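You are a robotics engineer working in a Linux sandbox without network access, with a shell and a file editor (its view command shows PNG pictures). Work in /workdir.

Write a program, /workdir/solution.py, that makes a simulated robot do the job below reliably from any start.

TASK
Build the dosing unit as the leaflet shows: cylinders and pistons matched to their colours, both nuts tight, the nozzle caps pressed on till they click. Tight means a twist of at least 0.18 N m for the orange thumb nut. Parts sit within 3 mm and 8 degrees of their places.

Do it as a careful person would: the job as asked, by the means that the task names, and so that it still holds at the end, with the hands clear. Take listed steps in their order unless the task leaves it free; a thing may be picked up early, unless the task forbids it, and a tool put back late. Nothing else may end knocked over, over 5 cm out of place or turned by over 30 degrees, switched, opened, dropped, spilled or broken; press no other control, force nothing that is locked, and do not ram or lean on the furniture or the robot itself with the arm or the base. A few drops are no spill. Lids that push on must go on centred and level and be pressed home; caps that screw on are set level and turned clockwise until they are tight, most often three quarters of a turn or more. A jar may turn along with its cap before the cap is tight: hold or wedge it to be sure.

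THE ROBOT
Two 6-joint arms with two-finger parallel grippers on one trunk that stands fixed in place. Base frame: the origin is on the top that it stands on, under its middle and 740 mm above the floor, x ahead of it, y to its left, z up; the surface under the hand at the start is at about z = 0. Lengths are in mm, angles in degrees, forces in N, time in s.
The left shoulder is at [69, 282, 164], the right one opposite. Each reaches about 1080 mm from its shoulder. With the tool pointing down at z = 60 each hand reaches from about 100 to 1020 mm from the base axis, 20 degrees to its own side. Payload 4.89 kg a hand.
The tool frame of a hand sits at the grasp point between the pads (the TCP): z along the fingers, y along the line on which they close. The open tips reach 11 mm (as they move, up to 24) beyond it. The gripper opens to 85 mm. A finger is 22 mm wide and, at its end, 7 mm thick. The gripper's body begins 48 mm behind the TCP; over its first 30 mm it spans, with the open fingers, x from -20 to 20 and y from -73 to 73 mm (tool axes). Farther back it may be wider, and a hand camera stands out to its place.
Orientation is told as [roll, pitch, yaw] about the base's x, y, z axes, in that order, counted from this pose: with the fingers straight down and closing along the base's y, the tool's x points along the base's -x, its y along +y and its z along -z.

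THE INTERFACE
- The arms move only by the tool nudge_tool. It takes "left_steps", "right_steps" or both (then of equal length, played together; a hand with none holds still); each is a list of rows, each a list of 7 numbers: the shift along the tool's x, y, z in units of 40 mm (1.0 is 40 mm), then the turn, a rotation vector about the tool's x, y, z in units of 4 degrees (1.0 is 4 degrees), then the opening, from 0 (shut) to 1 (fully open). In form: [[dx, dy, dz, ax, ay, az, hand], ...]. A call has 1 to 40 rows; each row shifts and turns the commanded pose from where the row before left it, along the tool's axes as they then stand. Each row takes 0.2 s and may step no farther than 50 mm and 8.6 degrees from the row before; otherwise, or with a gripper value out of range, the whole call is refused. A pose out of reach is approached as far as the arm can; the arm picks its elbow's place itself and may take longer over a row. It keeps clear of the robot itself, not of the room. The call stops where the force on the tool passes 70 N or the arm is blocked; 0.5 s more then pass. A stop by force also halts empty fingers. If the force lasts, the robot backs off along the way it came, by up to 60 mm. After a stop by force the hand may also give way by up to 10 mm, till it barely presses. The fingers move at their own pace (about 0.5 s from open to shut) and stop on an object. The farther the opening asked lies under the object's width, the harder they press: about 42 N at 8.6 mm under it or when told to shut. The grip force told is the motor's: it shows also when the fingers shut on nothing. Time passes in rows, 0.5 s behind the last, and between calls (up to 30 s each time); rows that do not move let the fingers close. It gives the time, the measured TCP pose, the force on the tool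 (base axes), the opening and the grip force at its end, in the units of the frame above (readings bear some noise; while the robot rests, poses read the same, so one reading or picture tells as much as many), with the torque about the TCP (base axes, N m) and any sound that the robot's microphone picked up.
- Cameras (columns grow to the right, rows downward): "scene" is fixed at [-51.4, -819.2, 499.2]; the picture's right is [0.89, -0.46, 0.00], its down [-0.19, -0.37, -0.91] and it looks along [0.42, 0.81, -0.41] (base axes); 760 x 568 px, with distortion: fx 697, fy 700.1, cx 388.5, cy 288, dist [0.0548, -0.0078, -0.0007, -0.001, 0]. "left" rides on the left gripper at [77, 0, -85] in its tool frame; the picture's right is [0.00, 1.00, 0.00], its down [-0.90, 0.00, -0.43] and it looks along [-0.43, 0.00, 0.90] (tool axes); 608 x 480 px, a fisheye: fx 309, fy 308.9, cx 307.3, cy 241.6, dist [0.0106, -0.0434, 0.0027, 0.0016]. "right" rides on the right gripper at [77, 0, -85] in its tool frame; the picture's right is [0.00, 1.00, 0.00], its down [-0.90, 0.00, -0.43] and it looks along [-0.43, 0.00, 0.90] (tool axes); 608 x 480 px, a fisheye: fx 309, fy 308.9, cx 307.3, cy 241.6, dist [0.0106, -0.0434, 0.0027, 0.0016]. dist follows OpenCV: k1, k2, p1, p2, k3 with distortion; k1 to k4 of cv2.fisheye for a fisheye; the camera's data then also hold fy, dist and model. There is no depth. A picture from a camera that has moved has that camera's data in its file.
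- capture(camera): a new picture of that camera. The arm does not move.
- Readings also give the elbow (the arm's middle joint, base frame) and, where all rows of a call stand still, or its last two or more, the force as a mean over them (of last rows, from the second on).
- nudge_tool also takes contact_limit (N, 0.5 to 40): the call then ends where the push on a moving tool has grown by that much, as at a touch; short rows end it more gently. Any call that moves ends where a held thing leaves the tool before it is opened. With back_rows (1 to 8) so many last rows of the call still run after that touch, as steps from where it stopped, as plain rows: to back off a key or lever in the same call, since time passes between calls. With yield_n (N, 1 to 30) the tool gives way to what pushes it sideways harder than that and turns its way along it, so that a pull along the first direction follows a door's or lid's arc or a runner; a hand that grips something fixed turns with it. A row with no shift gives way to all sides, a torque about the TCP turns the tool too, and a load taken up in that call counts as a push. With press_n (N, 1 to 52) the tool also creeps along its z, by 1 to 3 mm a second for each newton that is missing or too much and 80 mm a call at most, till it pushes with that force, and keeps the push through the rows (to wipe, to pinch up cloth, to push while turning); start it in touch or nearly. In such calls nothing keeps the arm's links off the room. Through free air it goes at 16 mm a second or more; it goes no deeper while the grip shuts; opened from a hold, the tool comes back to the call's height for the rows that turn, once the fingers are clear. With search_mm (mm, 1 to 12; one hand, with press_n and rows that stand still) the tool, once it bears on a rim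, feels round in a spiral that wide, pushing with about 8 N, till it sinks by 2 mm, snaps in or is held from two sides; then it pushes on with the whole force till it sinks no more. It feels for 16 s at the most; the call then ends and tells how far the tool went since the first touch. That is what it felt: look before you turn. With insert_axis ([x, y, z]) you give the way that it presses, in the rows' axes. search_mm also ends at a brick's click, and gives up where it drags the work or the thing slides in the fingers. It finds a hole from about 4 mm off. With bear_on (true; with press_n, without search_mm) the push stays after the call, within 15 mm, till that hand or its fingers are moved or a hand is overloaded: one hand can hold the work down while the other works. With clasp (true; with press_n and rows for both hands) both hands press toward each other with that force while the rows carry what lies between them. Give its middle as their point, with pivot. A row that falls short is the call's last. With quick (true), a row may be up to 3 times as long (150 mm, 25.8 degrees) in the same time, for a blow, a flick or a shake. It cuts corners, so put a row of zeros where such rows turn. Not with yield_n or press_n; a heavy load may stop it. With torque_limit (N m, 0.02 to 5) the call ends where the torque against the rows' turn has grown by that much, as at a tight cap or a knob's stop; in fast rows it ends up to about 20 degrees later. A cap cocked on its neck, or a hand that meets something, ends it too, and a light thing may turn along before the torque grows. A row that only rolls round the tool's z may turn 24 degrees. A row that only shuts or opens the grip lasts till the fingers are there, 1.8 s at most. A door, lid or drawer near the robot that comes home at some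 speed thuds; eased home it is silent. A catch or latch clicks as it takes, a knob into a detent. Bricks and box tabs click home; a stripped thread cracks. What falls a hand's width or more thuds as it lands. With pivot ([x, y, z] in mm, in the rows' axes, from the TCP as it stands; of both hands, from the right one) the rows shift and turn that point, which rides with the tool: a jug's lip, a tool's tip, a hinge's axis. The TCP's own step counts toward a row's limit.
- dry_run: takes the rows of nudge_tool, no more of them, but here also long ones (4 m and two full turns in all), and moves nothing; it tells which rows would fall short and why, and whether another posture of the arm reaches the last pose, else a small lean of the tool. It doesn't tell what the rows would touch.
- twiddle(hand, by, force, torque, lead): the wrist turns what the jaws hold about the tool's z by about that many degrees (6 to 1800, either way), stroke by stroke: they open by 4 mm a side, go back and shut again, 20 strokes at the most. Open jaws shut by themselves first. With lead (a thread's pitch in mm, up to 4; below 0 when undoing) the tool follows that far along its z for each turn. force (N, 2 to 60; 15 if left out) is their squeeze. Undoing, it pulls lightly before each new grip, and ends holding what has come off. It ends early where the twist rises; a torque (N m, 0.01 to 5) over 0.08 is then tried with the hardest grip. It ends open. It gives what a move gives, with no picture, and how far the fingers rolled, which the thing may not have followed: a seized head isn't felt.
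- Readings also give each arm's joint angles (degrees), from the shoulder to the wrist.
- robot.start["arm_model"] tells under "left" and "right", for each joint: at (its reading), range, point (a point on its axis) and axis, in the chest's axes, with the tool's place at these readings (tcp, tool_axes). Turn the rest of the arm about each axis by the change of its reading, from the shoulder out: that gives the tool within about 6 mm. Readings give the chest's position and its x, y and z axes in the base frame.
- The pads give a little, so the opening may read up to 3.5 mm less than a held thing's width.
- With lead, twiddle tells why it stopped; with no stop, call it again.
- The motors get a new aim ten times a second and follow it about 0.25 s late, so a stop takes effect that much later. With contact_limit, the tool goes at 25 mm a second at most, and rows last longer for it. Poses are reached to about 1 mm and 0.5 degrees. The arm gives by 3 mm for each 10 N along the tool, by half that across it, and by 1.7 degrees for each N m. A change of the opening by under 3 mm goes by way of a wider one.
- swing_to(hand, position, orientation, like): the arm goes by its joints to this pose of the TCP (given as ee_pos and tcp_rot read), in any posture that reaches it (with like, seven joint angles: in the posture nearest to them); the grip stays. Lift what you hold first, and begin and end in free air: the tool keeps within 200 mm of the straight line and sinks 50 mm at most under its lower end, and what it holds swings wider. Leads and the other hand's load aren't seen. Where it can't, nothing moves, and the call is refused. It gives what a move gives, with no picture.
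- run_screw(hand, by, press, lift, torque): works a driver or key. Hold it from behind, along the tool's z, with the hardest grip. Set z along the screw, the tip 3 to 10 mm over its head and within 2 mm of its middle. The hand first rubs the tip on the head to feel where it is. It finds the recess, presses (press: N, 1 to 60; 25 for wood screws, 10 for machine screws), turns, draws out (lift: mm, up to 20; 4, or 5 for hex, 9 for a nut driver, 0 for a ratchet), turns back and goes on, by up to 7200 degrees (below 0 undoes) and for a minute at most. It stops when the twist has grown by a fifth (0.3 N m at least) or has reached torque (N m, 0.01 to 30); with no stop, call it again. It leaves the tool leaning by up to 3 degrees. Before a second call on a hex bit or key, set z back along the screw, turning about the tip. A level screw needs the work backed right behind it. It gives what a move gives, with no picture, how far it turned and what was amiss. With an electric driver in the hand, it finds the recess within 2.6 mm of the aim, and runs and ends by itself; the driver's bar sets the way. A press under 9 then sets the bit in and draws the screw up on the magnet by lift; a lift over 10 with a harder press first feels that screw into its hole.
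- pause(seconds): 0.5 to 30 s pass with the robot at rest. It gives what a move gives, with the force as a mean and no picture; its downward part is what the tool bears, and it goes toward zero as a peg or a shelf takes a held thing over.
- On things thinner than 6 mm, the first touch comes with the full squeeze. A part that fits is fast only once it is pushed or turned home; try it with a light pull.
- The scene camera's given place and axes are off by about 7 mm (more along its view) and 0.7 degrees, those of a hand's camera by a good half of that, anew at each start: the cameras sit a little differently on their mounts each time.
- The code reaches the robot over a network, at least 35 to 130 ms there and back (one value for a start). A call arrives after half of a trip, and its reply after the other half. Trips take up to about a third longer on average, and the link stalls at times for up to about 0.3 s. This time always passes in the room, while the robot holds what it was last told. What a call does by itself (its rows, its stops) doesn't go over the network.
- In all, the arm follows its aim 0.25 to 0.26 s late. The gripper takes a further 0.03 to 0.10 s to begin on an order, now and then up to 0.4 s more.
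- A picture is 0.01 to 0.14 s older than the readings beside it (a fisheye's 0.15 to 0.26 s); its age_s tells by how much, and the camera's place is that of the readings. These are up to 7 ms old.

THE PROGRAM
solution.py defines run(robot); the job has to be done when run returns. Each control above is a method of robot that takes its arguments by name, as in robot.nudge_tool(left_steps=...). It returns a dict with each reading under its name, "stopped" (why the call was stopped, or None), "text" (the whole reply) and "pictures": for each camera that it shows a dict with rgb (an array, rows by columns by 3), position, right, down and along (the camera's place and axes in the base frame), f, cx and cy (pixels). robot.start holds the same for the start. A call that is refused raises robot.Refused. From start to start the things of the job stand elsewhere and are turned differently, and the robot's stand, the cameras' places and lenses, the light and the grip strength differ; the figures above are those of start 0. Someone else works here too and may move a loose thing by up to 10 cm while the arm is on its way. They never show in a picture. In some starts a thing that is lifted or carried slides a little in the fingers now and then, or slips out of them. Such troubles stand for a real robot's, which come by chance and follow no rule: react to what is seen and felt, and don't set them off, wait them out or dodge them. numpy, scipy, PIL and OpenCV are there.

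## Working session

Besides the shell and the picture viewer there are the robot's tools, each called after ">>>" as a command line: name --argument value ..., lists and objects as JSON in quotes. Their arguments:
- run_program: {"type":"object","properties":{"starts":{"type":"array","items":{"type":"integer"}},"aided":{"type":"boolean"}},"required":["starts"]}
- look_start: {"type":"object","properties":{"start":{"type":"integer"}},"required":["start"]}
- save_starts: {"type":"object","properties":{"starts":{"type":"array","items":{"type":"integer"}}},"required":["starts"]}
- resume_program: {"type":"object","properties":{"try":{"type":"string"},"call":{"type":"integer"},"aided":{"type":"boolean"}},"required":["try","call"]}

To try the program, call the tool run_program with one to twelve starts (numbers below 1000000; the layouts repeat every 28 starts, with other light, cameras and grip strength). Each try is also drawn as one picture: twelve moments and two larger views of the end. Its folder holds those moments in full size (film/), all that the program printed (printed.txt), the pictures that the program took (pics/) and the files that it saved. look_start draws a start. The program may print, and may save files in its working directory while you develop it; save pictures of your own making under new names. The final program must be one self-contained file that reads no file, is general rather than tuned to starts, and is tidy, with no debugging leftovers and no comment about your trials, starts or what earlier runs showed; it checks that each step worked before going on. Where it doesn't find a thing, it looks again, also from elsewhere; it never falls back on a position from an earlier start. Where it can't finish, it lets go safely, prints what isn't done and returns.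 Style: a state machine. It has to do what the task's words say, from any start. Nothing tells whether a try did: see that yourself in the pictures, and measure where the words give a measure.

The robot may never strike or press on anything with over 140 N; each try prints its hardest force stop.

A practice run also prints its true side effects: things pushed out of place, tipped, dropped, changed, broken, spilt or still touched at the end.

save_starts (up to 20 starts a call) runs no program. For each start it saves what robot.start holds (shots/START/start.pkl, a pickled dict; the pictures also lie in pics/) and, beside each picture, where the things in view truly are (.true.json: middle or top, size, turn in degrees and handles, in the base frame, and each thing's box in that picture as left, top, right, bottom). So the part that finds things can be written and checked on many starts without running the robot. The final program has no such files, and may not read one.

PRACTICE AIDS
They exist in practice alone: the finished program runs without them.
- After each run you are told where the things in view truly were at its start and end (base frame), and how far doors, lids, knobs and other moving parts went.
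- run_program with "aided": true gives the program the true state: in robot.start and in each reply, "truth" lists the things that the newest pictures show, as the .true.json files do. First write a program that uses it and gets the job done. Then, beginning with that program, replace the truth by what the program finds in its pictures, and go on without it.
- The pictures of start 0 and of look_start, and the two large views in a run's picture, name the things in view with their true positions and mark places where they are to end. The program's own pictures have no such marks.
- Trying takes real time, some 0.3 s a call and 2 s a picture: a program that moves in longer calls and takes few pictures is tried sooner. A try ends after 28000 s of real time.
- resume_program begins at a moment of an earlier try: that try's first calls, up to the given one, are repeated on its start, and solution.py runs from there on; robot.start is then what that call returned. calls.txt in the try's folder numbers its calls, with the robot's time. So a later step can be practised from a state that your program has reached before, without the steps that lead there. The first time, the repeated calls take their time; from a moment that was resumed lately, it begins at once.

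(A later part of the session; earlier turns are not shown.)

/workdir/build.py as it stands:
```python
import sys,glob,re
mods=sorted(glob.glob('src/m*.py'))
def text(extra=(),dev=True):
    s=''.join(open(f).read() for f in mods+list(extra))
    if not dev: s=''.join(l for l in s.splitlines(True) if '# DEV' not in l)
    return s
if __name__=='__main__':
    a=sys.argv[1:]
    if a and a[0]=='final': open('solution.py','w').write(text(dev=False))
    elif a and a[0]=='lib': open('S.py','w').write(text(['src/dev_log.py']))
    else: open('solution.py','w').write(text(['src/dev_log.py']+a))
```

```bash
cd /workdir; python3 build.py final; wc solution.py; cat src/m0_geometry.py | head -200
```

```text
  2063  12648 101261 solution.py
"""Builds the dosing unit: cylinders, pistons, drive bar, thumb nuts, nozzles and caps.

Lengths are in mm and angles in degrees. A pose is a 4 x 4 matrix in the robot's base frame.
"""
import collections
import functools

import cv2
import numpy as np
from scipy import ndimage
from scipy.optimize import least_squares
from scipy.spatial.transform import Rotation

# ---------------------------------------------------------------- geometry

X, Y, Z = np.eye(3)
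TOOL_DOWN = np.diag([-1.0, 1.0, -1.0])


def norm(v):
    return np.linalg.norm(v, axis=-1)


def unit(v):
    return v / np.maximum(norm(v), 1e-9)[..., None]


def heading(angle):
    """The level direction at this angle from the base's x."""
    return np.array([np.cos(np.radians(angle)), np.sin(np.radians(angle)), 0.0])


def bearing(v):
    return float(np.degrees(np.arctan2(v[1], v[0])))


def angle_between(a, b):
    return float(np.degrees(np.arccos(np.clip(unit(a) @ unit(b), -1, 1))))


def rotation(vector):
    return cv2.Rodrigues(np.radians(np.asarray(vector, float)))[0]


def rotation_vector(matrix):
    return Rotation.from_matrix(matrix).as_rotvec(degrees=True)


def pose(place=(0, 0, 0), axes=np.eye(3)):
    result = np.eye(4)
    result[:3, :3], result[:3, 3] = axes, place
    return result


def inverse(frame):
    return pose(-frame[:3, :3].T @ frame[:3, 3], frame[:3, :3].T)


def carry(frame, points):
    """Points given in a frame, told in that frame's parent."""
    return np.asarray(points, float) @ frame[:3, :3].T + frame[:3, 3]


def shifted(frame, by):
    return pose(frame[:3, 3] + by, frame[:3, :3])


def pointing_down(place, yaw):
    """The tool pose with the fingers straight down and the camera looking along yaw."""
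    return pose(place, rotation(Z * yaw) @ TOOL_DOWN)


def across(axis):
    """Two directions square to an axis and to each other."""
    first = unit(np.cross(axis, X if abs(axis[2]) > 0.7 else Z))
    return first, np.cross(axis, first)


def circle(centre, axis, radius, count=36):
    """Points on a circle, and the outward direction at each."""
    first, second = across(axis)
    turn = (np.arange(count)[:, None] + 0.5) * 2 * np.pi / count
    outward = np.cos(turn) * first + np.sin(turn) * second
    return centre + radius * outward, outward


def lattice(*ranges):
    return np.stack(np.meshgrid(*ranges, indexing='ij'), -1).reshape(-1, len(ranges))


# ---------------------------------------------------------------- the arms' build

ARM_FOOT = np.array([60.0, -420.0, 164.0])  # of the right arm; the left is its mirror image
UPPER_ARM, FOREARM, WRIST_DROP, WRIST_SIDE, TOOL_LENGTH = 425.0, 392.0, 100.0, 134.0, 242.0
JOINT_LOW = np.array([-165, -90, 12, -60, 14, -171])
JOINT_HIGH = np.array([165, 107, 159, 268, 146, 171])
MIRROR = {'right': np.eye(4), 'left': np.diag([1.0, -1.0, 1.0, 1.0])}
FLANGE = np.array([[-1.0, 0, 0], [0, 0, 1], [0, 1, 0]])


def link_frames(joints):
    """Frames of the right arm at its shoulder, elbow, first wrist joint and tool."""
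    swing = rotation(Z * joints[0])
    upper = swing @ rotation(Y * joints[1])
    fore = upper @ rotation(Y * joints[2])
    wrist = fore @ rotation(-Y * joints[3])
    tool = wrist @ rotation(-X * joints[4]) @ rotation(Y * joints[5]) @ FLANGE
    elbow = ARM_FOOT + UPPER_ARM * upper[:, 2]
    hand = elbow + FOREARM * fore[:, 2]
    tcp = hand + wrist @ [WRIST_DROP, WRIST_SIDE, 0] + TOOL_LENGTH * tool[:, 2]
    return pose(ARM_FOOT, upper), pose(elbow, fore), pose(hand, wrist), pose(tcp, tool)


def tool_pose(side, joints):
    return MIRROR[side] @ link_frames(joints)[3] @ MIRROR[side]


def solve_joints(side, tool, slack=0):
    """The joint angles, elbow up, that give this tool pose; None if out of reach."""
    tool = MIRROR[side] @ tool @ MIRROR[side]
    wrist = tool[:3, 3] - TOOL_LENGTH * tool[:3, 2] - ARM_FOOT
    if norm(wrist[:2]) < WRIST_SIDE + 25:
        return None
    swing = np.arctan2(wrist[1], wrist[0]) - np.arcsin(WRIST_SIDE / norm(wrist[:2]))
    back = rotation(-Z * np.degrees(swing))
    axes = back @ tool[:3, :3]
    pitch = np.arctan2(-axes[0, 2], -axes[2, 2])
    drop = np.array([np.cos(pitch), 0, -np.sin(pitch)])
    out, _, up = back @ wrist - WRIST_DROP * drop
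    bend = (out ** 2 + up ** 2 - UPPER_ARM ** 2 - FOREARM ** 2) / (2 * UPPER_ARM * FOREARM)
    if abs(bend) > 1:
        return None
    elbow = np.arccos(bend)
    lift = np.arctan2(out, up) - np.arctan2(FOREARM * np.sin(elbow), UPPER_ARM + FOREARM * bend)
    joints = np.degrees([swing, lift, elbow, lift + elbow - pitch,
                         np.arccos(np.clip(axes[1, 2], -1, 1)),
                         np.arctan2(drop @ axes[:, 1], -drop @ axes[:, 0])])
    return joints if (joints > JOINT_LOW - slack).all() and (joints < JOINT_HIGH + slack).all() else None


def finger_reach(gap):
    """How far the fingertips reach beyond the TCP."""
    return np.sqrt(57.0 ** 2 - (gap / 2 - 6.5) ** 2) - 33.0


def beads(start, end, radius, count):
    return np.c_[np.linspace(start, end, count), np.full(count, float(radius))]


@functools.lru_cache(None)
def finger_spheres(gap):
    """The fingers and their links as spheres (x, y, z, radius) in the tool's frame."""
    pad, tip = gap / 2, finger_reach(gap)
    elbow = np.interp(gap, [0, 25, 47, 85], [58, 62, 64, 65]), np.interp(gap, [0, 25, 47, 85], [-62, -70, -75, -89])
    rows = [beads((x, pad + 0.7, tip - 0.7), (x, pad + 6.3, tip - 0.7), 0.7, 2) for x in (-10, 10)]
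    for x in (-7.5, -2.5, 2.5, 7.5):
        rows.append(beads((x, pad + 3.5, tip - 3.5), (x, pad + 3.5, tip - 36), 3.6, 8))
        rows.append(beads((0.85 * x, pad + 10, tip - 8.5), (0.85 * x, pad + 10, tip - 36), 3.6, 7))
    for x in (-9, 0, 9):
        rows.append(beads((x, pad + 8, tip - 43), (x, pad + 27, tip - 48), 8, 4))
        rows.append(beads((x, pad + 27, tip - 48), (x, *elbow), 8, 7)[1:])
    for x in (-13, 0, 13):
        rows.append(beads((x, pad + 7, tip - 50), (x, 13, -78), 8, 6))
    finger = np.concatenate(rows)
    return np.r_[finger, finger * [1, -1, 1, 1]]


PALM = np.concatenate([beads((0, -8, -68), (0, 8, -68), 22, 2), beads((0, -21, -86), (0, 21, -86), 23, 3)])
HAND_BODY = np.concatenate([
    PALM, np.c_[circle(-113 * Z, Z, 25, 8)[0], np.full(8, 17.0)],
    beads((0, 0, -138), (0, 0, -262), 46, 6),
    beads((-43, -7, -96), (-43, 7, -96), 20, 2), beads((-43, -7, -113), (-43, 7, -113), 20, 2),
    beads((77, -10, -99), (77, 10, -99), 20, 2), beads((88, -10, -94), (88, 10, -94), 20, 2),
    beads((45, 0, -121), (60, 0, -114), 12, 2)])
LINKS = (np.concatenate([beads((0, 60, 0), (0, 150, 0), 68, 3), beads((0, 138, 60), (0, 138, 370), 56, 7),
                         beads((0, -10, UPPER_ARM), (0, 150, UPPER_ARM), 70, 4)]),
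         beads((0, 7, 60), (0, 7, FOREARM - 40), 50, 8),
         np.concatenate([beads((0, -20, 0), (0, WRIST_SIDE, 0), 52, 5),
                         beads((-20, WRIST_SIDE, 0), (WRIST_DROP, WRIST_SIDE, 0), 52, 4)]))


def carry_spheres(frame, spheres):
    return np.c_[carry(frame, spheres[:, :3]), spheres[:, 3]]


def link_spheres(side, joints):
    """An arm from its shoulder to its wrist as spheres in the base frame, shoulder first."""
    frames = [MIRROR[side] @ frame for frame in link_frames(joints)]
    return np.concatenate([carry_spheres(frame, link) for frame, link in zip(frames, LINKS)])
```

```bash
cd /workdir; cat src/m3_shapes.py
```

```text
# ---------------------------------------------------------------- the parts' shapes

PAINT, OUTSIDE = 10, 11  # in a shape's portrait: its own colour, and what lies round it


def axial_frame(foot, axis):
    return pose(foot, np.transpose([*across(unit(axis)), unit(axis)]))


def box(frame, low, high):
    """A solid: its frame at its middle, its half sizes, and whether it is round."""
    low, high = np.array(low, float), np.array(high, float)
    return frame @ pose((low + high) / 2), (high - low) / 2, False


def pillar(frame, x, y, low, high, radius):
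    return frame @ pose((x, y, (low + high) / 2)), np.array([radius, radius, (high - low) / 2]), True


def pierce(starts, ways, radius):
    """How far rays go till they enter and leave an endless cylinder round z."""
    square = (ways[..., :2] ** 2).sum(-1) + 1e-12
    nearest = -(starts[..., :2] * ways[..., :2]).sum(-1) / square
    room = nearest ** 2 - ((starts[..., :2] ** 2).sum(-1) - radius ** 2) / square
    half = np.sign(room) * np.sqrt(np.abs(room))
    return nearest - half, nearest + half


class Solids:
    """Boxes and cylinders to keep clear of."""

    def __init__(self, solids):
        frames, self.halves, self.round = (np.array(column) for column in zip(*solids))
        self.middles, self.axes = frames[:, None, :3, 3], frames[:, :3, :3]

    def distances(self, points, which=slice(None)):
        local = np.abs((points - self.middles[which]) @ self.axes[which])
        is_round = self.round[which, None]
        local[..., 0] = np.where(is_round, np.hypot(local[..., 0], local[..., 1]), local[..., 0])
        beyond = local - self.halves[which, None]
        beyond[..., 1] = np.where(is_round, -1e3, beyond[..., 1])
        return np.sqrt((np.maximum(beyond, 0) ** 2).sum(-1)) + np.minimum(beyond.max(-1), 0)

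    def nearest(self, points):
        """Each of many points' distance from the nearest solid."""
        return np.concatenate([self.distances(some).min(0) for some in np.array_split(points, 1 + len(points) // 1000)])

    def clearance(self, spheres, enough=20.0):
        """The smallest gap between some spheres and the solids, up to a gap that is enough."""
        middle = spheres[:, :3].mean(0)
        size = (norm(spheres[:, :3] - middle) + spheres[:, 3]).max()
        near = self.distances(middle[None])[:, 0] < size + enough
        return min(enough, (self.distances(spheres[:, :3], near) - spheres[:, 3]).min()) if near.any() else enough

    def cast(self, origin, rays):
        """How far each ray from a point goes till it meets a solid; inf if it meets none."""
        depth = np.full(len(rays), np.inf)
        for middle, axes, half, is_round in zip(self.middles[:, 0], self.axes, self.halves, self.round):
            room = norm(middle - origin) ** 2 - half @ half
            near = np.flatnonzero(rays @ (middle - origin) > (np.sqrt(room) if room > 0 else -np.inf))
            start, ways = (origin - middle) @ axes, rays[near] @ axes + 1e-9
            ends = (-half - start) / ways, (half - start) / ways
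            enter, leave = np.minimum(*ends).max(1), np.maximum(*ends).min(1)
            if is_round:
                first, last = pierce(start, ways, half[0])
                enter, leave = np.maximum(enter, first), np.minimum(leave, last)
            depth[near] = np.minimum(depth[near], np.where((enter < leave) & (enter > 0), enter, np.inf))
        return depth

    def hide(self, point, eye):
        """Whether a solid stands between a point and an eye."""
        return self.cast(eye, unit(point - eye)[None])[0] < norm(point - eye) - 6


class Shape:
    """A round part as a stack of discs (from, to, radius, label), counted from its lower end."""

    def __init__(self, name, discs, key, lying, face_rings=()):
        self.name, self.discs, self.face_rings = name, np.array(discs, float), face_rings
        self.length = self.discs[-1, 1]
        low, high, self.radius, _ = self.discs[key]
        self.key_height = (low + high) / 2  # the middle of the disc that it is known and held by
        self.telling = [key] if self.discs[key, 3] == PAINT else range(len(discs))  # discs that must show
        self.lying = lying  # how steeply its axis rises when it lies on its side
        self.portraits, self.sketches = ([np.array(column) for column in zip(*map(draw, range(0, 181, 10)))]
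                                         for draw in (self.portrait, self.sketch))
        self.spheres = np.concatenate([beads(Z * (low + inset), Z * (high - inset), 1.25 * radius, 4)
                                       for low, high, radius, _ in self.discs if high - low > 2
                                       for inset in [min(0.7 * radius, (high - low) / 2)]])

    def solids(self, frame):
        return [pillar(frame, 0, 0, low, high, radius) for low, high, radius, _ in self.discs if high - low > 2]

    def cast(self, starts, ways, shrink=0.0):
        """How far each ray goes to the shape's skin (inf if it misses), and the disc it meets."""
        low, high, radius = (self.discs[:, k, None] for k in range(3))
        first, last = pierce(starts, ways, radius - shrink)
        rise = ways[:, 2] + 1e-9
        ends = (low + shrink - starts[:, 2]) / rise, (high - shrink - starts[:, 2]) / rise
        enter, leave = np.maximum(first, np.minimum(*ends)), np.minimum(last, np.maximum(*ends))
        enter = np.where((enter < leave) & (leave > 0), enter, np.inf)
        return enter.min(0), enter.argmin(0)

    def portrait(self, angle):
        """Points that show from this angle to the axis, the labels that they should bear, and their discs."""
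        toward = rotation(Y * angle) @ Z
        side = np.arange(-45, 45.1, 0.5)
        grid = lattice(side, side)
        starts = Z * self.length / 2 + grid @ [Y, np.cross(toward, Y)] + 100 * toward
        depth, disc = self.cast(starts, np.tile(-toward, (len(starts), 1)))
        hit = np.isfinite(depth).reshape(len(side), -1)
        gap, nearest = ndimage.distance_transform_edt(~hit, 0.5, return_indices=True)
        depth = depth.reshape(hit.shape)[tuple(nearest)].ravel()
        points = starts - depth[:, None] * toward
        labels = self.discs[disc, 3].astype(int)
        for height, radius, label in self.face_rings:
            labels[(np.abs(points[:, 2] - height) < 0.01) & (norm(points[:, :2]) < radius)] = label
        labels[~hit.ravel()] = OUTSIDE
        mirroring = (labels == GREY) & (np.abs(points[:, 1]) > 0.6 * self.discs[disc, 2])
        inside = np.flatnonzero(ndimage.binary_erosion(hit).ravel() & ~mirroring)
        weight = 1 / np.sqrt(np.bincount(disc[inside])[disc[inside]])
        picks = np.searchsorted(np.cumsum(weight) / weight.sum(), (np.arange(64) + 0.5) / 64)
        outside = np.flatnonzero((gap > 1.5) & (gap < 3.6))
        chosen = np.r_[inside[picks], outside[np.linspace(0, len(outside) - 1, 40).astype(int)]]
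        return points[chosen] - Z * self.key_height, labels[chosen], np.where(hit.ravel(), disc, -1)[chosen]

    def sketch(self, angle):
        """Points and tangents of the outline that shows from this angle to the axis."""
        points, tangents = self.outline_from(Z * self.key_height + 250 * rotation(Y * angle) @ Z)
        picks = np.linspace(0, len(points) - 1, 60).astype(int)
        return points[picks] - Z * self.key_height, tangents[picks]

    def outline(self, view, frame):
        """The rims and sides that show in a view, as points and tangents in the shape's frame."""
        return self.outline_from(carry(inverse(frame), view.origin))

    def outline_from(self, eye):
        rims = {(height, radius) for low, high, radius, _ in self.discs for height in (low, high)}
        points, tangents = [], []
        for height, radius in sorted(rims) + [ring[:2] for ring in self.face_rings]:
            rim, outward = circle(Z * height, Z, radius, int(8 + 2 * radius))
            points.append(rim)
            tangents.append(np.cross(Z, outward))
        for low, high, radius, _ in self.discs:
            if norm(eye[:2]) > 1.5 * radius:
                graze = np.degrees(np.arccos(radius / norm(eye[:2])))
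                heights = np.arange(low + 1.5, high - 1, 2.0)[:, None]
                for turn in (graze, -graze):
                    points.append(radius * heading(bearing(eye) + turn) + heights * Z)
                    tangents.append(np.tile(Z, (len(heights), 1)))
        points, tangents = np.concatenate(points), np.concatenate(tangents)
        shows = np.isinf(self.cast(points, unit(eye - points), 0.1)[0])
        return points[shows], tangents[shows]

    def rest_height(self, axes):
        """The height of the key point over a floor that the shape touches."""
        rise = axes[..., 2, None]
        ends = self.discs[:, :2].ravel() - self.key_height
        return (np.repeat(self.discs[:, 2], 2) * np.sqrt(np.clip(1 - rise ** 2, 0, 1)) - ends * rise).max(-1)


CYLINDER = Shape('cylinder', [(0, 1.5, 13.5, GREY), (1.5, 28.3, 14.9, GREY), (28.3, 50, 14.9, PAINT),
                              (50, 55.8, 14.9, GREY)], 2, 0, [(55.8, 6.5, GREY)])
PISTON = Shape('piston', [(0, 1.5, 4.5, GREY), (1.5, 47, 5.9, GREY), (47, 64.2, 10.9, PAINT), (64.2, 70.3, 3.5, GREY)],
               2, 6.2)
NUT = Shape('nut', [(0, 5.6, 8, GREY), (5.6, 17.8, 13.3, PAINT)], 1, 0, [(17.8, 8.1, GREY), (17.8, 3.1, GREY)])
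NOZZLE = Shape('nozzle', [(0, 34, 2, GREY), (34, 50, 7.9, GREY), (50, 59, 3.9, GREY)], 1, 0)
CAP = Shape('cap', [(0, 0.8, 7, PAINT), (0.8, 14.8, 7.8, PAINT), (14.8, 16, 6.4, PAINT)], 1, 0, [(0, 4, DARK)])


class Slab:
    """A dark block with holes (x, y, radius): it lies along its frame's y, with its underside at z = 0."""

    def __init__(self, name, half_width, half_length, thickness, holes):
        self.name, self.holes = name, holes
        self.radius, self.half_length, self.length = half_width, half_length, thickness
        self.key_height, end = thickness / 2, half_length - 5
        self.spheres = np.concatenate([beads((x, -end, self.key_height), (x, end, self.key_height), 7, 23)
                                       for x in (6 - half_width, half_width - 6)])

    def solids(self, frame):
        return [box(frame, (-self.radius, -self.half_length, 0), (self.radius, self.half_length, self.length))]

    def outline(self, view, frame):
        eye = carry(inverse(frame), view.origin)
        points, tangents = [], []
        for outward, along, half, span in ((X, Y, self.radius, self.half_length - 7),
                                           (Y, X, self.half_length, self.radius - 4)):
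            steps = np.linspace(-span, span, max(12, int(span / 3)))[:, None]
            for side in (outward, -outward):
                height = 0.3 if eye @ side > half else self.length - 0.3
                points.append(side * half + steps * along + height * Z)
                tangents.append(np.tile(along, (len(steps), 1)))
        for x, y, radius in self.holes:
            rim, outward = circle(np.array([x, y, self.length]), Z, radius, 16)
            points.append(rim)
            tangents.append(np.cross(Z, outward))
        return np.concatenate(points), np.concatenate(tangents)


BAR = Slab('drive bar', 13, 112, 8, [(0, -POST_Y, 4.2), (0, -PITCH, 6), (0, 0, 6), (0, PITCH, 6), (0, POST_Y, 4.2)])
RACK = Slab('rack', 42, 70, 28, [])
BAR_REST = 12.0  # the height at which the bar lies at first


class Part:
    """A part of the unit. Its frame is None while nobody knows where it is."""

    def __init__(self, shape, colour, frame=None, seat=None):
        self.shape, self.colour, self.frame, self.seat = shape, colour, frame, seat
        self.seated, self.tries = False, 0
        self.doubtful = False  # whether its frame rests on a weak match
        self.cramped = False  # whether it has to be moved before the unit grows up beside it
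        self.near_seat = False  # whether it has been lowered toward its seat
        self.fast = False  # whether it has clicked home or been twisted tight
        self.failures = []  # the sides and tool poses at which a try with it has failed
        self.daring = 0.0  # how much closer than usual the hand may go to things, to get at it
        self.bumps = []  # solids where the fingers met something on their way to it

    def __str__(self):
        return f'{COLOUR_NAMES[self.colour]} {self.shape.name}' if self.colour in COLOUR_NAMES else self.shape.name

    @property
    def painted(self):
        return self.colour not in (GREY, DARK)

    @property
    def axis(self):
        return self.frame[:3, 2]

    @property
    def rise(self):
        return round(90 - angle_between(self.axis, Z), 1)

    @property
    def key(self):
        return carry(self.frame, Z * self.shape.key_height)

    @property
    def summit(self):
        """A point just over the part's key point."""
        return self.key + Z * min(self.shape.radius, self.shape.length)

    @property
    def solids(self):
        return [] if self.frame is None else self.shape.solids(self.frame)
```

```bash
cd /workdir; cat src/m4_finding.py
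```

```text
# ---------------------------------------------------------------- finding parts in pictures

BULK = OTHER  # grey that belongs to something too broad to be a nozzle
SLIGHT_MATCH, FAINT_MATCH, GOOD_MATCH, CLEAR_MATCH, SURE_MATCH = 0.2, 0.35, 0.5, 0.74, 0.88
USUAL_SHARE, USUAL_GRAIN = 0.7, 0.45  # of a part's outline: how much shows as edges, and how well it follows them
VERBOSE = False  # DEV


def agreement(colour):
    """How well each label seen (columns) bears out each label expected (rows)."""
    table = np.full((12, 10), -0.8)
    table[PAINT, [GREY, DARK, BULK, MAT]] = -0.3, 0.0, -0.3, -1
    table[GREY, [GREY, DARK, BULK, MAT]] = 1, 0.4, 0, -0.8
    table[DARK, [GREY, DARK, BULK]] = 0.5, 1, 0.5
    table[OUTSIDE] = 0.3
    table[OUTSIDE, MAT] = 1
    if colour == GREY:
        table[OUTSIDE, GREY] = -0.3
    else:
        table[[PAINT, GREY, DARK, OUTSIDE], colour] = 1, 0, 0, -1
    table[:, HIDDEN] = 0
    return table


def mark_grain(view, where):
    """Gives a view its edges, as complex numbers of twice their angle; tells how thickly they lie in some pixels."""
    right, down = (cv2.Sobel(view.image, cv2.CV_32F, *order) / 8 for order in ((1, 0), (0, 1)))
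    doubled = ((right + 1j * down) ** 2).sum(2)
    strength = np.clip(np.sqrt(np.abs(doubled) / (cv2.blur(view.image.mean(2), (5, 5)) + 5)) / 0.9 - 0.2, 0, 1)
    view.grain = ndimage.gaussian_filter(strength * doubled / (np.abs(doubled) + 1e-6), 0.8)
    plain = view.grain * (where & ~ndimage.binary_dilation(~np.isin(view.labels, (MAT, GREY, DARK)), iterations=3))
    return ndimage.gaussian_filter(np.abs(plain), 5) - np.abs(ndimage.gaussian_filter(plain, 5))


def mark_slim(view, known):
    """Gives a view the specks where a grey part may be, and labels with known solids hidden and broad grey as bulk."""
    shape = view.labels.shape
    pixels = np.dstack(np.mgrid[0.5:shape[0]:2, 0.5:shape[1]:2][::-1])
    rays = view.rays(pixels)
    depths = known.cast(view.origin, rays.reshape(-1, 3)).reshape(pixels.shape[:2])
    on_plate = np.abs(view.origin[2] + depths * rays[..., 2] - PLATE_TOP) < 1
    taken, low = (cv2.dilate(cv2.resize(mask.astype(np.uint8), shape[::-1]), np.ones((size, size))) > 0
                  for mask, size in ((depths < 1e4, 3), (on_plate, 9)))
    busy = mark_grain(view, low)
    mat = (view.labels == MAT).astype(np.float32)
    weights = cv2.blur(mat, (41, 41))[..., None] + 1e-3
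    contrast = np.log((view.image + 2) / (cv2.blur(view.image * mat[..., None], (41, 41)) / weights + 2))
    steel = (mat > 0) & (contrast[..., 0] - contrast[..., 2] + 0.3 * contrast[..., 1].clip(0) > 0.11)
    labels = np.where(steel, GREY, view.labels)
    grey = np.isin(labels, (GREY, DARK)) & ~taken
    pixels_per_mm = cv2.resize(view.focal[0] / norm(view.at_height(pixels[::4, ::4], 12) - view.origin), shape[::-1])
    girth = cv2.distanceTransform(grey.astype(np.uint8), cv2.DIST_L2, 5) / pixels_per_mm
    bulk = cv2.distanceTransform((girth < 13).astype(np.uint8), cv2.DIST_L2, 5) / pixels_per_mm < 14
    view.slim = np.where(taken, HIDDEN, np.where(grey & bulk, BULK, labels))
    view.specks = (view.slim != BULK) & (girth > 3) & (girth == ndimage.maximum_filter(girth, 11))
    view.specks |= (busy > 0.42) & (busy == ndimage.maximum_filter(busy, 15))


def match(shape, colour, view, keys, axes):
    """How well a view shows a shape with its key point and axis at each of some guesses, up to 1."""
    toward = unit(view.origin - keys)
    rise = (toward * axes).sum(1)
    which = np.rint(np.degrees(np.arccos(np.clip(rise, -1, 1))) / 10).astype(int)
    front = unit(toward - rise[:, None] * axes + 1e-6)
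    facing = np.stack([front, np.cross(axes, front), axes], 1)
    points, expected, discs = (column[which] for column in shape.portraits)
    seen = view.labels_at(keys[:, None] + points @ facing, view.slim if colour == GREY else None)
    marks, shown = agreement(colour)[expected, seen], seen != HIDDEN

    def mean(chosen):
        return (marks * chosen).sum(1) / np.maximum((shown & chosen).sum(1), 0.6 * chosen.sum(1) + 0.01)

    weakest = inside = mean(discs >= 0)
    for disc in shape.telling:
        weakest = np.where((discs == disc).sum(1) > 5, np.minimum(weakest, mean(discs == disc)), weakest)
    result = 0.3 * inside + 0.35 * weakest + 0.35 * mean(discs < 0)
    blind = np.clip(2 - 2.3 * shown.mean(1), 0, 1) * (colour == GREY)  # in front of a known solid only edges tell
    if blind.any():
        some = blind > 0
        points, tangents = (column[which[some]] @ facing[some] for column in shape.sketches)
        edges = np.minimum(along_grain(view, keys[some, None] + points, tangents) / USUAL_GRAIN, 1.1)
        result[some] += blind[some] * (edges - result[some])
    return result


def along_grain(view, points, tangents):
    """How well each of some outlines runs along a view's edges."""
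    pixels = view.project(points)
    ways = unit(view.project(points + 0.1 * tangents) - pixels) @ [-1j, -1]
    columns, rows = np.rint(pixels).astype(int).clip(0, np.array(view.labels.shape[::-1]) - 1).transpose(2, 0, 1)
    return (view.grain[rows, columns] * ways ** 2).real.mean(1)


def witnesses(views, point, screens, most=5):
    """The nearest views that show a point, each from another place."""
    found = []
    for view in sorted(views, key=lambda view: norm(view.origin - point)):
        if (len(found) < most and unit(view.origin - point)[2] > 0.4
                and all(norm(view.origin - other.origin) > 20 for other in found)
                and (view.labels_at(circle(point, Z, 10, 6)[0]) != HIDDEN).all()
                and not screens.hide(point, view.origin)):
            found.append(view)
    return found


def joint_match(shape, colour, views, keys, axes):
    marks = np.sort([match(shape, colour, view, keys, axes) for view in views], axis=0)
    return marks[max(0, len(views) - 3):].mean(0)


def seeds(view, colour):
    """Pixels where a part of this colour may be."""
    mask, least = (view.specks, 1) if colour == GREY else (view.labels == colour, 15)
    _, _, stats, middles = cv2.connectedComponentsWithStats((mask & ~view.fingers).astype(np.uint8))
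    return middles[1:][stats[1:, cv2.CC_STAT_AREA] >= least]


def slanted(turn, rise):
    turn, rise = np.radians(np.broadcast_arrays(turn, rise))
    return np.stack([np.cos(turn) * np.cos(rise), np.sin(turn) * np.cos(rise), np.sin(rise)], -1)


def attitudes(shape):
    """The ways that a shape may rest, as turn and rise of its axis: lying, on either end, leaning."""
    ways = [lattice(np.arange(0, 360, 7.5 if shape is NOZZLE else 15), [shape.lying])]
    if shape is not NOZZLE:
        ways.append([[0, 90], [0, -90]])
    if shape.length > 30:
        ways.append(lattice(np.arange(0, 360, 30.0), [-65, -40, -20, 25, 45, 65]))
    return np.concatenate(ways)


def is_steady(shape, rise):
    return np.isin(rise, (90, -90, shape.lying))


def odds(shape, rise):
    """What is added to the match for the way that a shape rests: upright is likely, leaning is not."""
    return np.where(rise == 90, 0.08, np.where(is_steady(shape, rise), 0, -0.1))


def guesses_at(shape, colour, view, pixel, views, world):
    """A few guesses at a part near a pixel, each resting in another way, as (match, frame)."""
    def prop_gap(key, turn, rise):
        """How far a leaning part is from what it would lean on."""
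        spheres = carry_spheres(resting_frame(shape, key, turn, rise), shape.spheres)
        return 0 if is_steady(shape, rise) else world.props.clearance(spheres)

    ways = np.repeat(attitudes(shape), 3, axis=0)
    axes = slanted(*ways.T)
    floor = world.floor_at(view.at_height(pixel, PLATE_TOP + shape.radius))
    heights = shape.rest_height(axes) + floor * is_steady(shape, ways[:, 1])
    keys = view.at_height(pixel, heights[:, None])
    keys += unit((keys - view.origin) * [1, 1, 0]) * np.resize([0, 0.35, 0.8], len(keys))[:, None] * shape.radius
    bias = odds(shape, ways[:, 1])
    marks = match(shape, colour, view, keys, axes) + bias
    leaders = []
    for index in np.argsort(-marks):
        key, (turn, rise) = keys[index], ways[index]
        if marks[index] < 0.15 or len(leaders) == 4:
            break
        is_new = all(axes[index] @ axes[other] < 0.85 or ways[other, 1] != rise == shape.lying for other in leaders)
        if is_new and world.has_room(key) and prop_gap(key, turn, rise) < 5:
            leaders.append(index)
    random, found = np.random.default_rng(0), []
    for index in leaders:
        key, (turn, rise) = keys[index], ways[index]
        shown = witnesses(views, key + shape.radius * Z, world.screens)
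        if not shown or joint_match(shape, colour, shown, key[None], axes[index, None])[0] < 0.05:
            continue
        floor = key[2] - shape.rest_height(axes[index])
        for spread in (3, 2.5, 1.8, 1.2, 0.7):
            noise = spread * random.normal(size=(60, 4))
            noise[0] = 0
            turns, rises = turn + 3 * noise[:, 2], rise + 3 * noise[:, 3] * ~is_steady(shape, rise)
            trials = np.c_[key[:2] + noise[:, :2], floor + shape.rest_height(slanted(turns, rises))]
            trial_marks = joint_match(shape, colour, shown, trials, slanted(turns, rises)) + bias[index]
            pick = trial_marks.argmax()
            key, turn, rise = trials[pick], turns[pick], rises[pick]
            if spread < 2 and trial_marks[pick] < max([GOOD_MATCH] + [mark for mark, _ in found]) - 0.2:
                break
        else:
            if world.has_room(key) and -6 < prop_gap(key, turn, rise) < 8:
                found.append((trial_marks[pick], resting_frame(shape, key, turn, rise)))
    return found


def resting_frame(shape, key, turn, rise):
    axis = slanted(turn, rise)
    return axial_frame(key - axis * shape.key_height, axis)


def search(shape, colour, views, world):
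    """All places where the views show such a part, best first, as (match, frame); the edges count toward the match."""
    guesses, found = [], []
    if colour == GREY:
        for view in views:
            mark_slim(view, world.known())
    for view in views:
        for pixel in seeds(view, colour):
            ray = view.rays(pixel)
            beside = [mark * is_steady(shape, lead.rise) for mark, lead in guesses
                      if norm(np.cross(lead.key - view.origin, ray)) < shape.radius + 2]
            if ray[2] > -0.45 or np.count_nonzero(beside) > 7 or max(beside, default=0) > SURE_MATCH:
                continue
            if world.has_room(view.at_height(pixel, shape.radius)) or shape.length > 30:
                fresh = guesses_at(shape, colour, view, pixel, views, world)
                guesses += [(mark, Part(shape, colour, frame)) for mark, frame in fresh if mark > GOOD_MATCH]
    for _, lead in sorted(guesses, key=lambda guess: -guess[0]):
        if len(found) < 30 and all(norm(lead.frame[:3, 3] - frame[:3, 3]) > 4 for _, frame in found):
            shown = witnesses(views, lead.summit, world.screens)
            found += [(rate(lead, shown, world.screens), lead.frame)] if shown else []
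    return sorted(found, key=lambda lead: -lead[0])


def search_slab(slab, floor, views, wall):
    """The match and frame of the likeliest place of a slab: a dark block with the mat along its sides."""
    xs, ys = np.arange(-40, wall - 40, 3.0), np.arange(-600, 600, 3.0)
    cells = lattice(xs, ys, [floor + slab.length - 2])
    dark, mat, count = np.zeros((3, len(cells)), np.float32)
    for view in views:
        sombre = np.isin(view.labels, (GREY, DARK)) & (view.image.max(2) < 115)
        seen = view.labels_at(cells, np.where(sombre, DARK, np.where(view.labels == DARK, GREY, view.labels)))
        good = (seen != HIDDEN) & (norm(cells[:, :2] - view.origin[:2]) < 0.9 * view.origin[2])
        dark += good & (seen == DARK)
        mat += good & (seen == MAT)
        count += good
    dark, mat = ((votes / np.maximum(count, 1)).reshape(len(xs), len(ys)) for votes in (dark, mat))
    grid, best = 3.0 * np.mgrid[-43:44, -43:44].transpose(1, 2, 0), (-1, None)
    for yaw in np.arange(-90, 90, 2.5):
        side, along = (np.abs(grid @ rotation(Z * yaw)[:2, :2]) - (slab.radius, slab.half_length)).transpose(2, 0, 1)
        inside = (side < -1) & (along < 0)
        beside = (side > 4) & (side < 10) & (along < 0)
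        ends = (side < 0) & (along > 3) & (along < 12)
        marks = (cv2.filter2D(dark, -1, 0.65 * inside / inside.sum() - 0.2 * ends / ends.sum())
                 + cv2.filter2D(mat, -1, 0.35 * beside / beside.sum() - 0.5 * inside / inside.sum()))
        if marks.max() > best[0]:
            best = marks.max(), level_frame(*cells[marks.argmax(), :2], floor, yaw)
    return best


def search_bar(views, world):
    """Places where the bar may lie, on its rest or on the mat, best first, as (match, frame)."""
    found = []
    for floor in (BAR_REST, 0):
        mark, frame = search_slab(BAR, floor, views, world.wall)
        lead = Part(BAR, DARK, frame)
        share = refine(lead, witnesses(views, lead.summit, world.screens), world.screens)
        log('      bar lead', floor, round(mark, 2), round(share, 2), lead.key)  # DEV
        found.append((mark + share - USUAL_SHARE, lead.frame))
    return sorted(found, key=lambda lead: -lead[0])


def outline_among(shape, others):
    """An outline of a shape that leaves out what other solids or the fingers hide."""
    def outline(view, frame):
        points, tangents = shape.outline(view, frame)
        ways = carry(frame, points) - view.origin
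        shown = (others.cast(view.origin, unit(ways)) > norm(ways) - 1) & (view.labels_at(view.origin + ways) != HIDDEN)
        return points[shown], tangents[shown]

    return outline


def refine(part, views, others, reaches=(4, 2, 1.5)):
    """Fits a part's frame to the edges in some views; gives the share of its outline that was found."""
    shape, key, turn, rise = part.shape, part.key, bearing(part.axis), part.rise
    if isinstance(shape, Slab):
        old, doubt = part.frame, [5, 5, 2, 3, 1, 0.3]

        def locate(numbers):
            return old @ pose(numbers[:3], rotation(numbers[[4, 5, 3]]))
    else:
        floor = key[2] - shape.rest_height(part.axis)
        doubt = [5, 5, 10, 0.001 if is_steady(shape, rise) else 8]

        def locate(numbers):
            way = turn + numbers[2], rise + numbers[3] * ~is_steady(shape, rise)
            return resting_frame(shape, np.r_[key[:2] + numbers[:2], floor + shape.rest_height(slanted(*way))], *way)

    numbers, share = fit_edges(views, outline_among(shape, others), locate, np.zeros(len(doubt)), doubt, reaches)
    part.frame = locate(numbers)
    return share


def rate(part, views, others, reaches=(4, 2, 1.5)):
    """Fits a round part to the edges in some views; gives its match there, to which the edges count."""
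    share = refine(part, views, others, reaches)
    mark = joint_match(part.shape, part.colour, views, part.key[None], part.axis[None])[0] + odds(part.shape, part.rise)
    log('      rate', part, round(mark, 2), round(share, 2), part.key, part.axis) if VERBOSE else None  # DEV
    return mark + share - USUAL_SHARE


def recheck(part, views, world):
    """Corrects a loose part's frame by close views; tells whether the part is there."""
    shape, colour, others = part.shape, part.colour, world.known(part)
    if shape is BAR:
        return refine(part, views, others, (8, 4, 2, 1.5)) > 0.4
    if colour == GREY:
        for view in views:
            mark_slim(view, others)
    best = rate(part, views, others, (6, 3, 1.5))
    log('recheck', part, round(best, 2), part.key, part.axis)  # DEV
    if best < (SURE_MATCH if is_steady(shape, part.rise) else GOOD_MATCH) or shape.length < 30:
        for _, frame in guesses_at(shape, colour, views[0], views[0].project(part.key), views, world):
            rival = Part(shape, colour, frame)
            mark = rate(rival, views, others, (6, 3, 1.5))
            if mark > max(best + 0.02, CLEAR_MATCH):
                log('   other', round(mark, 2), rival.key, rival.axis)  # DEV
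                best, part.frame = mark, rival.frame
    return best > (FAINT_MATCH if part.doubtful else SLIGHT_MATCH)


def sight_shift(part, frame, shifts, views, others):
    """About which of some shifts fits a part's frame to some views; and the share of its outline that is then found."""
    shape, outline = part.shape, outline_among(part.shape, others)
    marks = [sharpness(views, outline, shifted(frame, shift)) for shift in shifts] - 0.003 * norm(shifts)
    if part.painted:
        keys = carry(frame, Z * shape.key_height) + shifts
        marks += 0.5 * joint_match(shape, part.colour, views, keys, np.tile(frame[:3, 2], (len(keys), 1)))
    return fit_edges(views, outline, lambda by: shifted(frame, by), shifts[marks.argmax()], [0.4, 0.4, 1.5], (3, 1.5))


def sight_slide(part, frame, ways, view, others):
    """How a held part has slid along one of some ways; None if it has not. A slide toward the camera counts little."""
    slide, share = sight_shift(part, frame, np.concatenate([ways * length for length in range(-8, 23)]), [view], others)
    ray = unit(carry(view.tool, 15 * Z) - view.origin)
    log('   hold', part, slide, round(share, 2), round(norm(slide - 0.8 * (slide @ ray) * ray), 1)) if norm(slide - 0.8 * (slide @ ray) * ray) > 1.5 or share < 0.5 else None  # DEV
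    return slide if share > 0.45 and norm(slide - 0.8 * (slide @ ray) * ray) > 1.8 else None


def sight_in_seat(part, views, world):
    """How high above its seat the views show a part; None if it is not there."""
    shape = part.shape
    heights = np.arange(0, min(20, SEATS[shape].mouth - SEATS[shape].home) + 1)
    shift, share = sight_shift(part, part.seat, heights[:, None] * Z, views, world.known(part))
    band = circle(carry(part.seat, shift + Z * shape.key_height), Z, 0.9 * shape.radius)[0]
    painted = any(np.mean(view.labels_at(band) == part.colour) > 0.2 for view in views)
    log('   seat', part, 'shift', shift, 'share', round(share, 2), painted)  # DEV
    return shift[2] if (painted and share > 0.5 if part.painted else share > 0.58) else None
```

```bash
cd /workdir; cat src/m5_world.py src/m6_arm.py
```

```text
# ---------------------------------------------------------------- what stands on the table

ORIGIN = np.eye(4)
TRUNK = [pillar(ORIGIN, 0, 0, 0, 52, 50), box(ORIGIN, (-36, -36, 40), (36, 36, 86)),
         box(ORIGIN, (-125, -28, 76), (71, 28, 102)), pillar(pose((-5, 0, 90), rotation(-Y * 14)), 0, 0, 0, 900, 24),
         *(pillar(ORIGIN, ARM_FOOT[0], y, 0, top, radius) for y in (ARM_FOOT[1], -ARM_FOOT[1])
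           for top, radius in ((25, 77), (235, 63)))]
LEAFLET_WIDTH, LEAFLET_HEIGHT, LEAFLET_LEAN = 420.0, 265.0, 28.0


def base_solids(frame):
    """The plate with its tabs and their screws, the rail and the posts."""
    return [box(frame, (-88, -115, 0), (32, 115, PLATE_TOP)), box(frame, (-40, -136.5, 0), (-16, 136.5, 4)),
            *(pillar(frame, -28, y, 0, 7, 4.5) for y in (-127, 127)),
            box(frame, (-78, -96, PLATE_TOP), (-58, 96, RAIL_TOP)),
            *(pillar(frame, 0, y, 0, top, radius) for y in (-POST_Y, POST_Y)
              for top, radius in ((POST_TOP, 7), (STUD_TOP, 3.2)))]


def rest_solids(bar):
    """The rest on which the bar lies at first."""
    return [box(bar, (-6, -80, -12), (6, 80, -6)), *(box(bar, (-23, y - 7, -12), (23, y + 7, 0)) for y in (-75, 75))]


class MatMap:
    """Where the views see the mat past a point: nothing can stand there."""

    STEP = 3.0

    def __init__(self, views):
        self.views = views
        self.xs, self.ys = np.arange(90, 850, self.STEP), np.arange(-760, 620, self.STEP)
        self.cells = lattice(self.xs, self.ys, [0.0]).reshape(len(self.xs), len(self.ys), 3)
        self.free, self.seen = self.look(self.cells)

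    def look(self, points):
        free, seen = np.zeros((2, *points.shape[:-1]), int)
        for view in self.views:
            labels = view.labels_at(points)
            good = (labels != HIDDEN) & (unit(view.origin - points)[..., 2] > 0.5)
            free += good & (labels == MAT)
            seen += good
        return free > seen // 5, seen > 0

    def wall(self):
        """The x at which the table ends."""
        ends = np.where(ndimage.binary_opening(self.free, iterations=2), self.cells[..., 0], 0).max(0)
        return np.percentile(ends[np.abs(self.ys) < 450], 80)

    def leaflet(self, base):
        """The frame at the middle of the leaflet's foot, somewhere behind the base; None if there is none."""
        inside = lattice([5, 15, 40], np.linspace(-205, 205, 22), [0])
        outside = np.r_[lattice([-12, -4], np.linspace(-205, 205, 22), [0]),
                        lattice([5, 20, 40], [-226, -216, 216, 226], [0])]
        best = 0.55, None
        places = carry(base, lattice(np.arange(45, 200, 3.0), np.arange(-150, 151, 6.0), [0]))
        for yaw in np.arange(-15, 15.1, 1.0):
            axes = base[:3, :3] @ rotation(Z * yaw)
            shares = []
            for points in (outside, inside):
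                index = (places[:, None] + points @ axes.T - self.cells[0, 0]) / self.STEP + 0.5
                shares.append(self.free[index[..., 0].astype(int).clip(0, len(self.xs) - 1),
                                        index[..., 1].astype(int).clip(0, len(self.ys) - 1)].mean(1))
            marks = shares[0] - shares[1]
            if marks.max() > best[0]:
                best = marks.max(), pose(places[marks.argmax()], axes)
        return best[1]

    def strangers(self, known):
        """Boxes round whatever else covers the mat, about as high as it is."""
        covered = self.seen & ~self.free
        cells, in_sight = self.cells[covered], False
        for view in self.views:
            ways = cells - view.origin
            good = (view.labels_at(cells) != HIDDEN) & (unit(ways)[:, 2] < -0.5)
            in_sight = in_sight | (good & (known.cast(view.origin, unit(ways)) > norm(ways)))
        covered[covered] = in_sight & (known.nearest(cells + 4 * Z) > 11)
        patches, count = ndimage.label(ndimage.binary_opening(covered, np.ones((4, 4))))
        solids = []
        for number in range(1, count + 1):
            cells = self.cells[patches == number]
            middle, size, yaw = cv2.minAreaRect(cells[:, :2].astype(np.float32))
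            heights = np.arange(20, 290, 5.0)
            sample = cells[::1 + len(cells) // 150]
            filled = 1 - self.look(sample + heights[:, None, None] * Z)[0].mean(1)
            half = np.array(size) / 2 + self.STEP
            top = min(heights[np.argmax(np.r_[filled[:-1] < 0.7, True])], 5 * half.min())
            solids.append(box(level_frame(*middle, 0, yaw), (*-half, 0), (*half, top)))
        return solids


class World:
    """All that is known of the table: the base, the parts, and things to keep clear of."""

    def __init__(self, base, views):
        self.base, self.parts, self.fixtures, self.strangers = base, [], list(TRUNK), []
        self.mat = MatMap(views)
        self.wall = self.mat.wall()
        self.screens = self.props = None  # the fixtures; and those of them that a part may lean on
        self.fix(base_solids(base) + [box(ORIGIN, (self.wall, -2000, 0), (2000, 2000, 2000))])
        leaflet = self.mat.leaflet(base)
        if leaflet is not None:
            half, slope = LEAFLET_WIDTH / 2 + 5, LEAFLET_HEIGHT / np.cos(np.radians(LEAFLET_LEAN))
            self.fix([box(leaflet @ pose(-X, rotation(Y * LEAFLET_LEAN)), (0, -half, 0), (90, half, slope + 8)),
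                      box(leaflet, (15, -half, 0), (260, half, 12))])
        mark, frame = search_slab(RACK, 0, views, self.wall)
        if mark > GOOD_MATCH:
            rack = Part(RACK, DARK, frame)
            refine(rack, witnesses(views, rack.summit, self.screens), self.screens)
            self.fix(rack.solids)

    def fix(self, solids):
        """Notes solids that stay where they are."""
        self.fixtures += solids
        self.screens, self.props = Solids(self.fixtures), Solids(self.fixtures[len(TRUNK):])

    def known(self, without=None):
        return Solids(self.fixtures + [solid for part in self.loose if part is not without for solid in part.solids])

    @property
    def loose(self):
        return [part for part in self.parts if not part.seated]

    def add_strangers(self):
        shadows = [solid for part in self.loose for solid in self.shadow(part)]
        self.strangers = self.mat.strangers(Solids(self.fixtures + shadows))

    @staticmethod
    def shadow(part):
        """A part's solids, with the mat that it may hide."""
        if part.frame is None:
            return []
        if part.shape is BAR:
            return [box(part.frame, (-20, -BAR.half_length, -15), (20, BAR.half_length, 8))]
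        return [pillar(ORIGIN, x, y, 0, z, radius) for x, y, z, radius in carry_spheres(part.frame, part.shape.spheres)]

    def floor_at(self, point):
        """The height of what a part at this place would rest on."""
        return PLATE_TOP if self.props.distances(np.array([[*point[:2], PLATE_TOP - 4]])).min() < -2 else 0.0

    def has_room(self, point):
        """Whether a loose part may lie with its key point here."""
        return (point[0] > -90 and abs(point[1]) < 560 and self.screens.distances(point[None]).min() > 3)

    def is_cramped(self, point):
        """Whether the cylinders will leave the fingers no room at this place."""
        row = [solid for part in self.parts if part.shape is CYLINDER for solid in CYLINDER.solids(part.seat)]
        return Solids(row).nearest(point[None])[0] < 30

    def solids(self, without=None):
        """All that a hand has to keep clear of while it deals with some part."""
        others = [solid for part in self.loose for solid in (part.bumps if part is without else part.solids)]
        daring = without.daring if without else 0
        return [(frame, half - daring, is_round) for frame, half, is_round in self.fixtures + self.strangers + others]

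    def put(self, part, frame):
        """Notes where a part has been found; it may have passed for a stranger till now."""
        part.frame, spheres = frame, carry_spheres(frame, part.shape.spheres)
        self.strangers = [solid for solid in self.strangers
                          if solid[1][:2].max() > 50 or Solids([solid]).clearance(spheres) > 0]

    def free_spots(self, part):
        """A few places on the mat where there is room to put a part down and take it up again."""
        spots = self.mat.cells[::5, ::5][self.mat.free[::5, ::5]]
        spots = spots[(spots[:, 0] > 180) & (spots[:, 0] < 540) & (np.abs(spots[:, 1]) < 340)]
        room = Solids(self.solids(part)).nearest(spots + 5 * Z)
        merits, chosen = np.minimum(room, 110) - 0.1 * np.abs(spots[:, 1]), []
        while len(chosen) < 3 and room[merits.argmax()] > 45 and merits.max() > 0:
            chosen.append(spots[merits.argmax(), :2])
            merits[norm(spots[:, :2] - chosen[-1]) < 150] = 0
        return chosen


# ---------------------------------------------------------------- moving an arm

ROW_SHIFT, ROW_TURN, ROWS_PER_CALL, FULL_GAP = 44.0, 8.0, 40, 85.0


class Setback(Exception):
    """A step did not go as it should."""


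def between(start, end, share):
    turn = rotation_vector(start[:3, :3].T @ end[:3, :3])
    return pose(start[:3, 3] + share * (end[:3, 3] - start[:3, 3]), start[:3, :3] @ rotation(share * turn))


def apart(first, second):
    """The shift and the turn between two poses."""
    step = inverse(first) @ second
    return norm(step[:3, 3]), norm(rotation_vector(step[:3, :3]))


def paced(way):
    """Poses along way(share), one to a row, that start and end gently."""
    shares = np.linspace(0, 1, 25)
    fine = [way(share) for share in shares]
    rows = np.cumsum([0] + [max(np.divide(apart(*pair), (ROW_SHIFT, ROW_TURN))) + 1e-6 for pair in zip(fine, fine[1:])])
    ramp = np.arange(1, 2 + int(rows[-1] + 4))
    pace = np.minimum(np.minimum(ramp, ramp[::-1]), 4)
    return [way(share) for share in np.interp(np.cumsum(pace) / pace.sum() * rows[-1], rows, shares)]


class Arm:
    """One arm with its gripper and its camera."""

    def __init__(self, robot, side, readings):
        self.robot, self.side, self.readings = robot, side, readings
        self.eye = Eye()
        self.opening = 1.0
        self.aim = self.tool  # where the last move was to end

    @property
    def tool(self):
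        turn = Rotation.from_euler('xyz', self.readings[self.side + '_tcp_rot'], degrees=True)
        return pose(self.readings[self.side + '_ee_pos'], turn.as_matrix() @ TOOL_DOWN)

    @property
    def gap(self):
        return self.readings[self.side + '_finger_gap']

    @property
    def heard(self):
        return str(self.readings.get('heard', ''))

    def call(self, control, **arguments):
        """Uses one of the robot's controls; tells why it was stopped, or None."""
        try:
            reply = getattr(self.robot, control)(**arguments)
        except self.robot.Refused as refusal:
            raise Setback(f'the {self.side} arm refused a move: {refusal}') from refusal
        self.readings.update(reply)
        self.aim = self.tool
        return reply['stopped']

    def play(self, poses, **options):
        """Leads the tool through some poses; tells why it was stopped, or None.

        The joints stick and slip, so each move takes out only half of the error that the last one left.
        """
        steps = [inverse(before) @ after for before, after in zip([between(self.aim, self.tool, 0.5)] + poses, poses)]
        rows = [np.r_[step[:3, 3] / 40, rotation_vector(step[:3, :3]) / 4, self.opening].tolist() for step in steps]
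        for first in range(0, len(rows), ROWS_PER_CALL):
            stopped = self.call('nudge_tool', **{self.side + '_steps': rows[first:first + ROWS_PER_CALL]}, **options)
            if stopped:
                return stopped
        if apart(self.tool, poses[-1])[0] < 4:
            self.aim = poses[-1]
        return None

    def glide(self, poses):
        """Plays poses that lie in free air."""
        stopped = self.play(poses + poses[-1:])
        if stopped or apart(self.tool, poses[-1])[0] > 12:
            raise Setback(f'the {self.side} arm did not get through: {stopped or "it fell short"}')

    def line_to(self, goal):
        start = self.aim
        self.glide(paced(lambda share: between(start, goal, share)))

    def sweep(self, stations):
        """Goes by the joints from one set of joint angles to the next."""
        poses = []
        for start, end in zip(stations, stations[1:]):
            if np.abs(end - start).max() > 0.1:
                poses += paced(lambda share: tool_pose(self.side, start + share * (end - start)))
        if poses:
            self.glide(poses)

    def rise(self, height):
        """Goes straight up by this much, or as far as the arm can."""
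        start = self.aim
        poses = paced(lambda share: shifted(start, Z * share * height))
        stopped = self.play(poses + poses[-1:])
        if stopped:
            raise Setback(f'the {self.side} arm was stopped on its way up: {stopped}')

    def swing(self, goal):
        """Goes by the joints straight to a tool pose, high over the table."""
        stations = [solve_joints(self.side, tool, slack=4) for tool in (self.tool, goal)]
        if any(joints is None for joints in stations):
            raise Setback(f'a pose is out of the {self.side} arm\'s reach')
        self.sweep(stations)

    def settle(self, goal, tolerance, point=np.zeros(3)):
        """Takes out what is left of the error in the tool's pose, judged at a point that rides with it."""
        for _ in range(3):
            if norm(carry(self.tool, point) - carry(goal, point)) < tolerance and apart(self.tool, goal)[1] < tolerance:
                break
            self.glide([goal])

    def feel_down(self, depths, push):
        """Lowers the tool to these depths, one to a row; tells whether something stopped it."""
        return self.play([shifted(self.aim, -Z * depth) for depth in depths], contact_limit=push) is not None

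    def open_to(self, gap):
        self.opening = float(np.clip(gap / FULL_GAP, 0, 1))
        self.play([between(self.aim, self.tool, 0.5)])

    def look(self):
        picture = self.robot.capture(camera=self.side)['pictures'][self.side]
        return View(self.eye, picture, self.tool, self.gap)

    def look_from(self, goal):
        self.swing(goal)
        return self.look()
```

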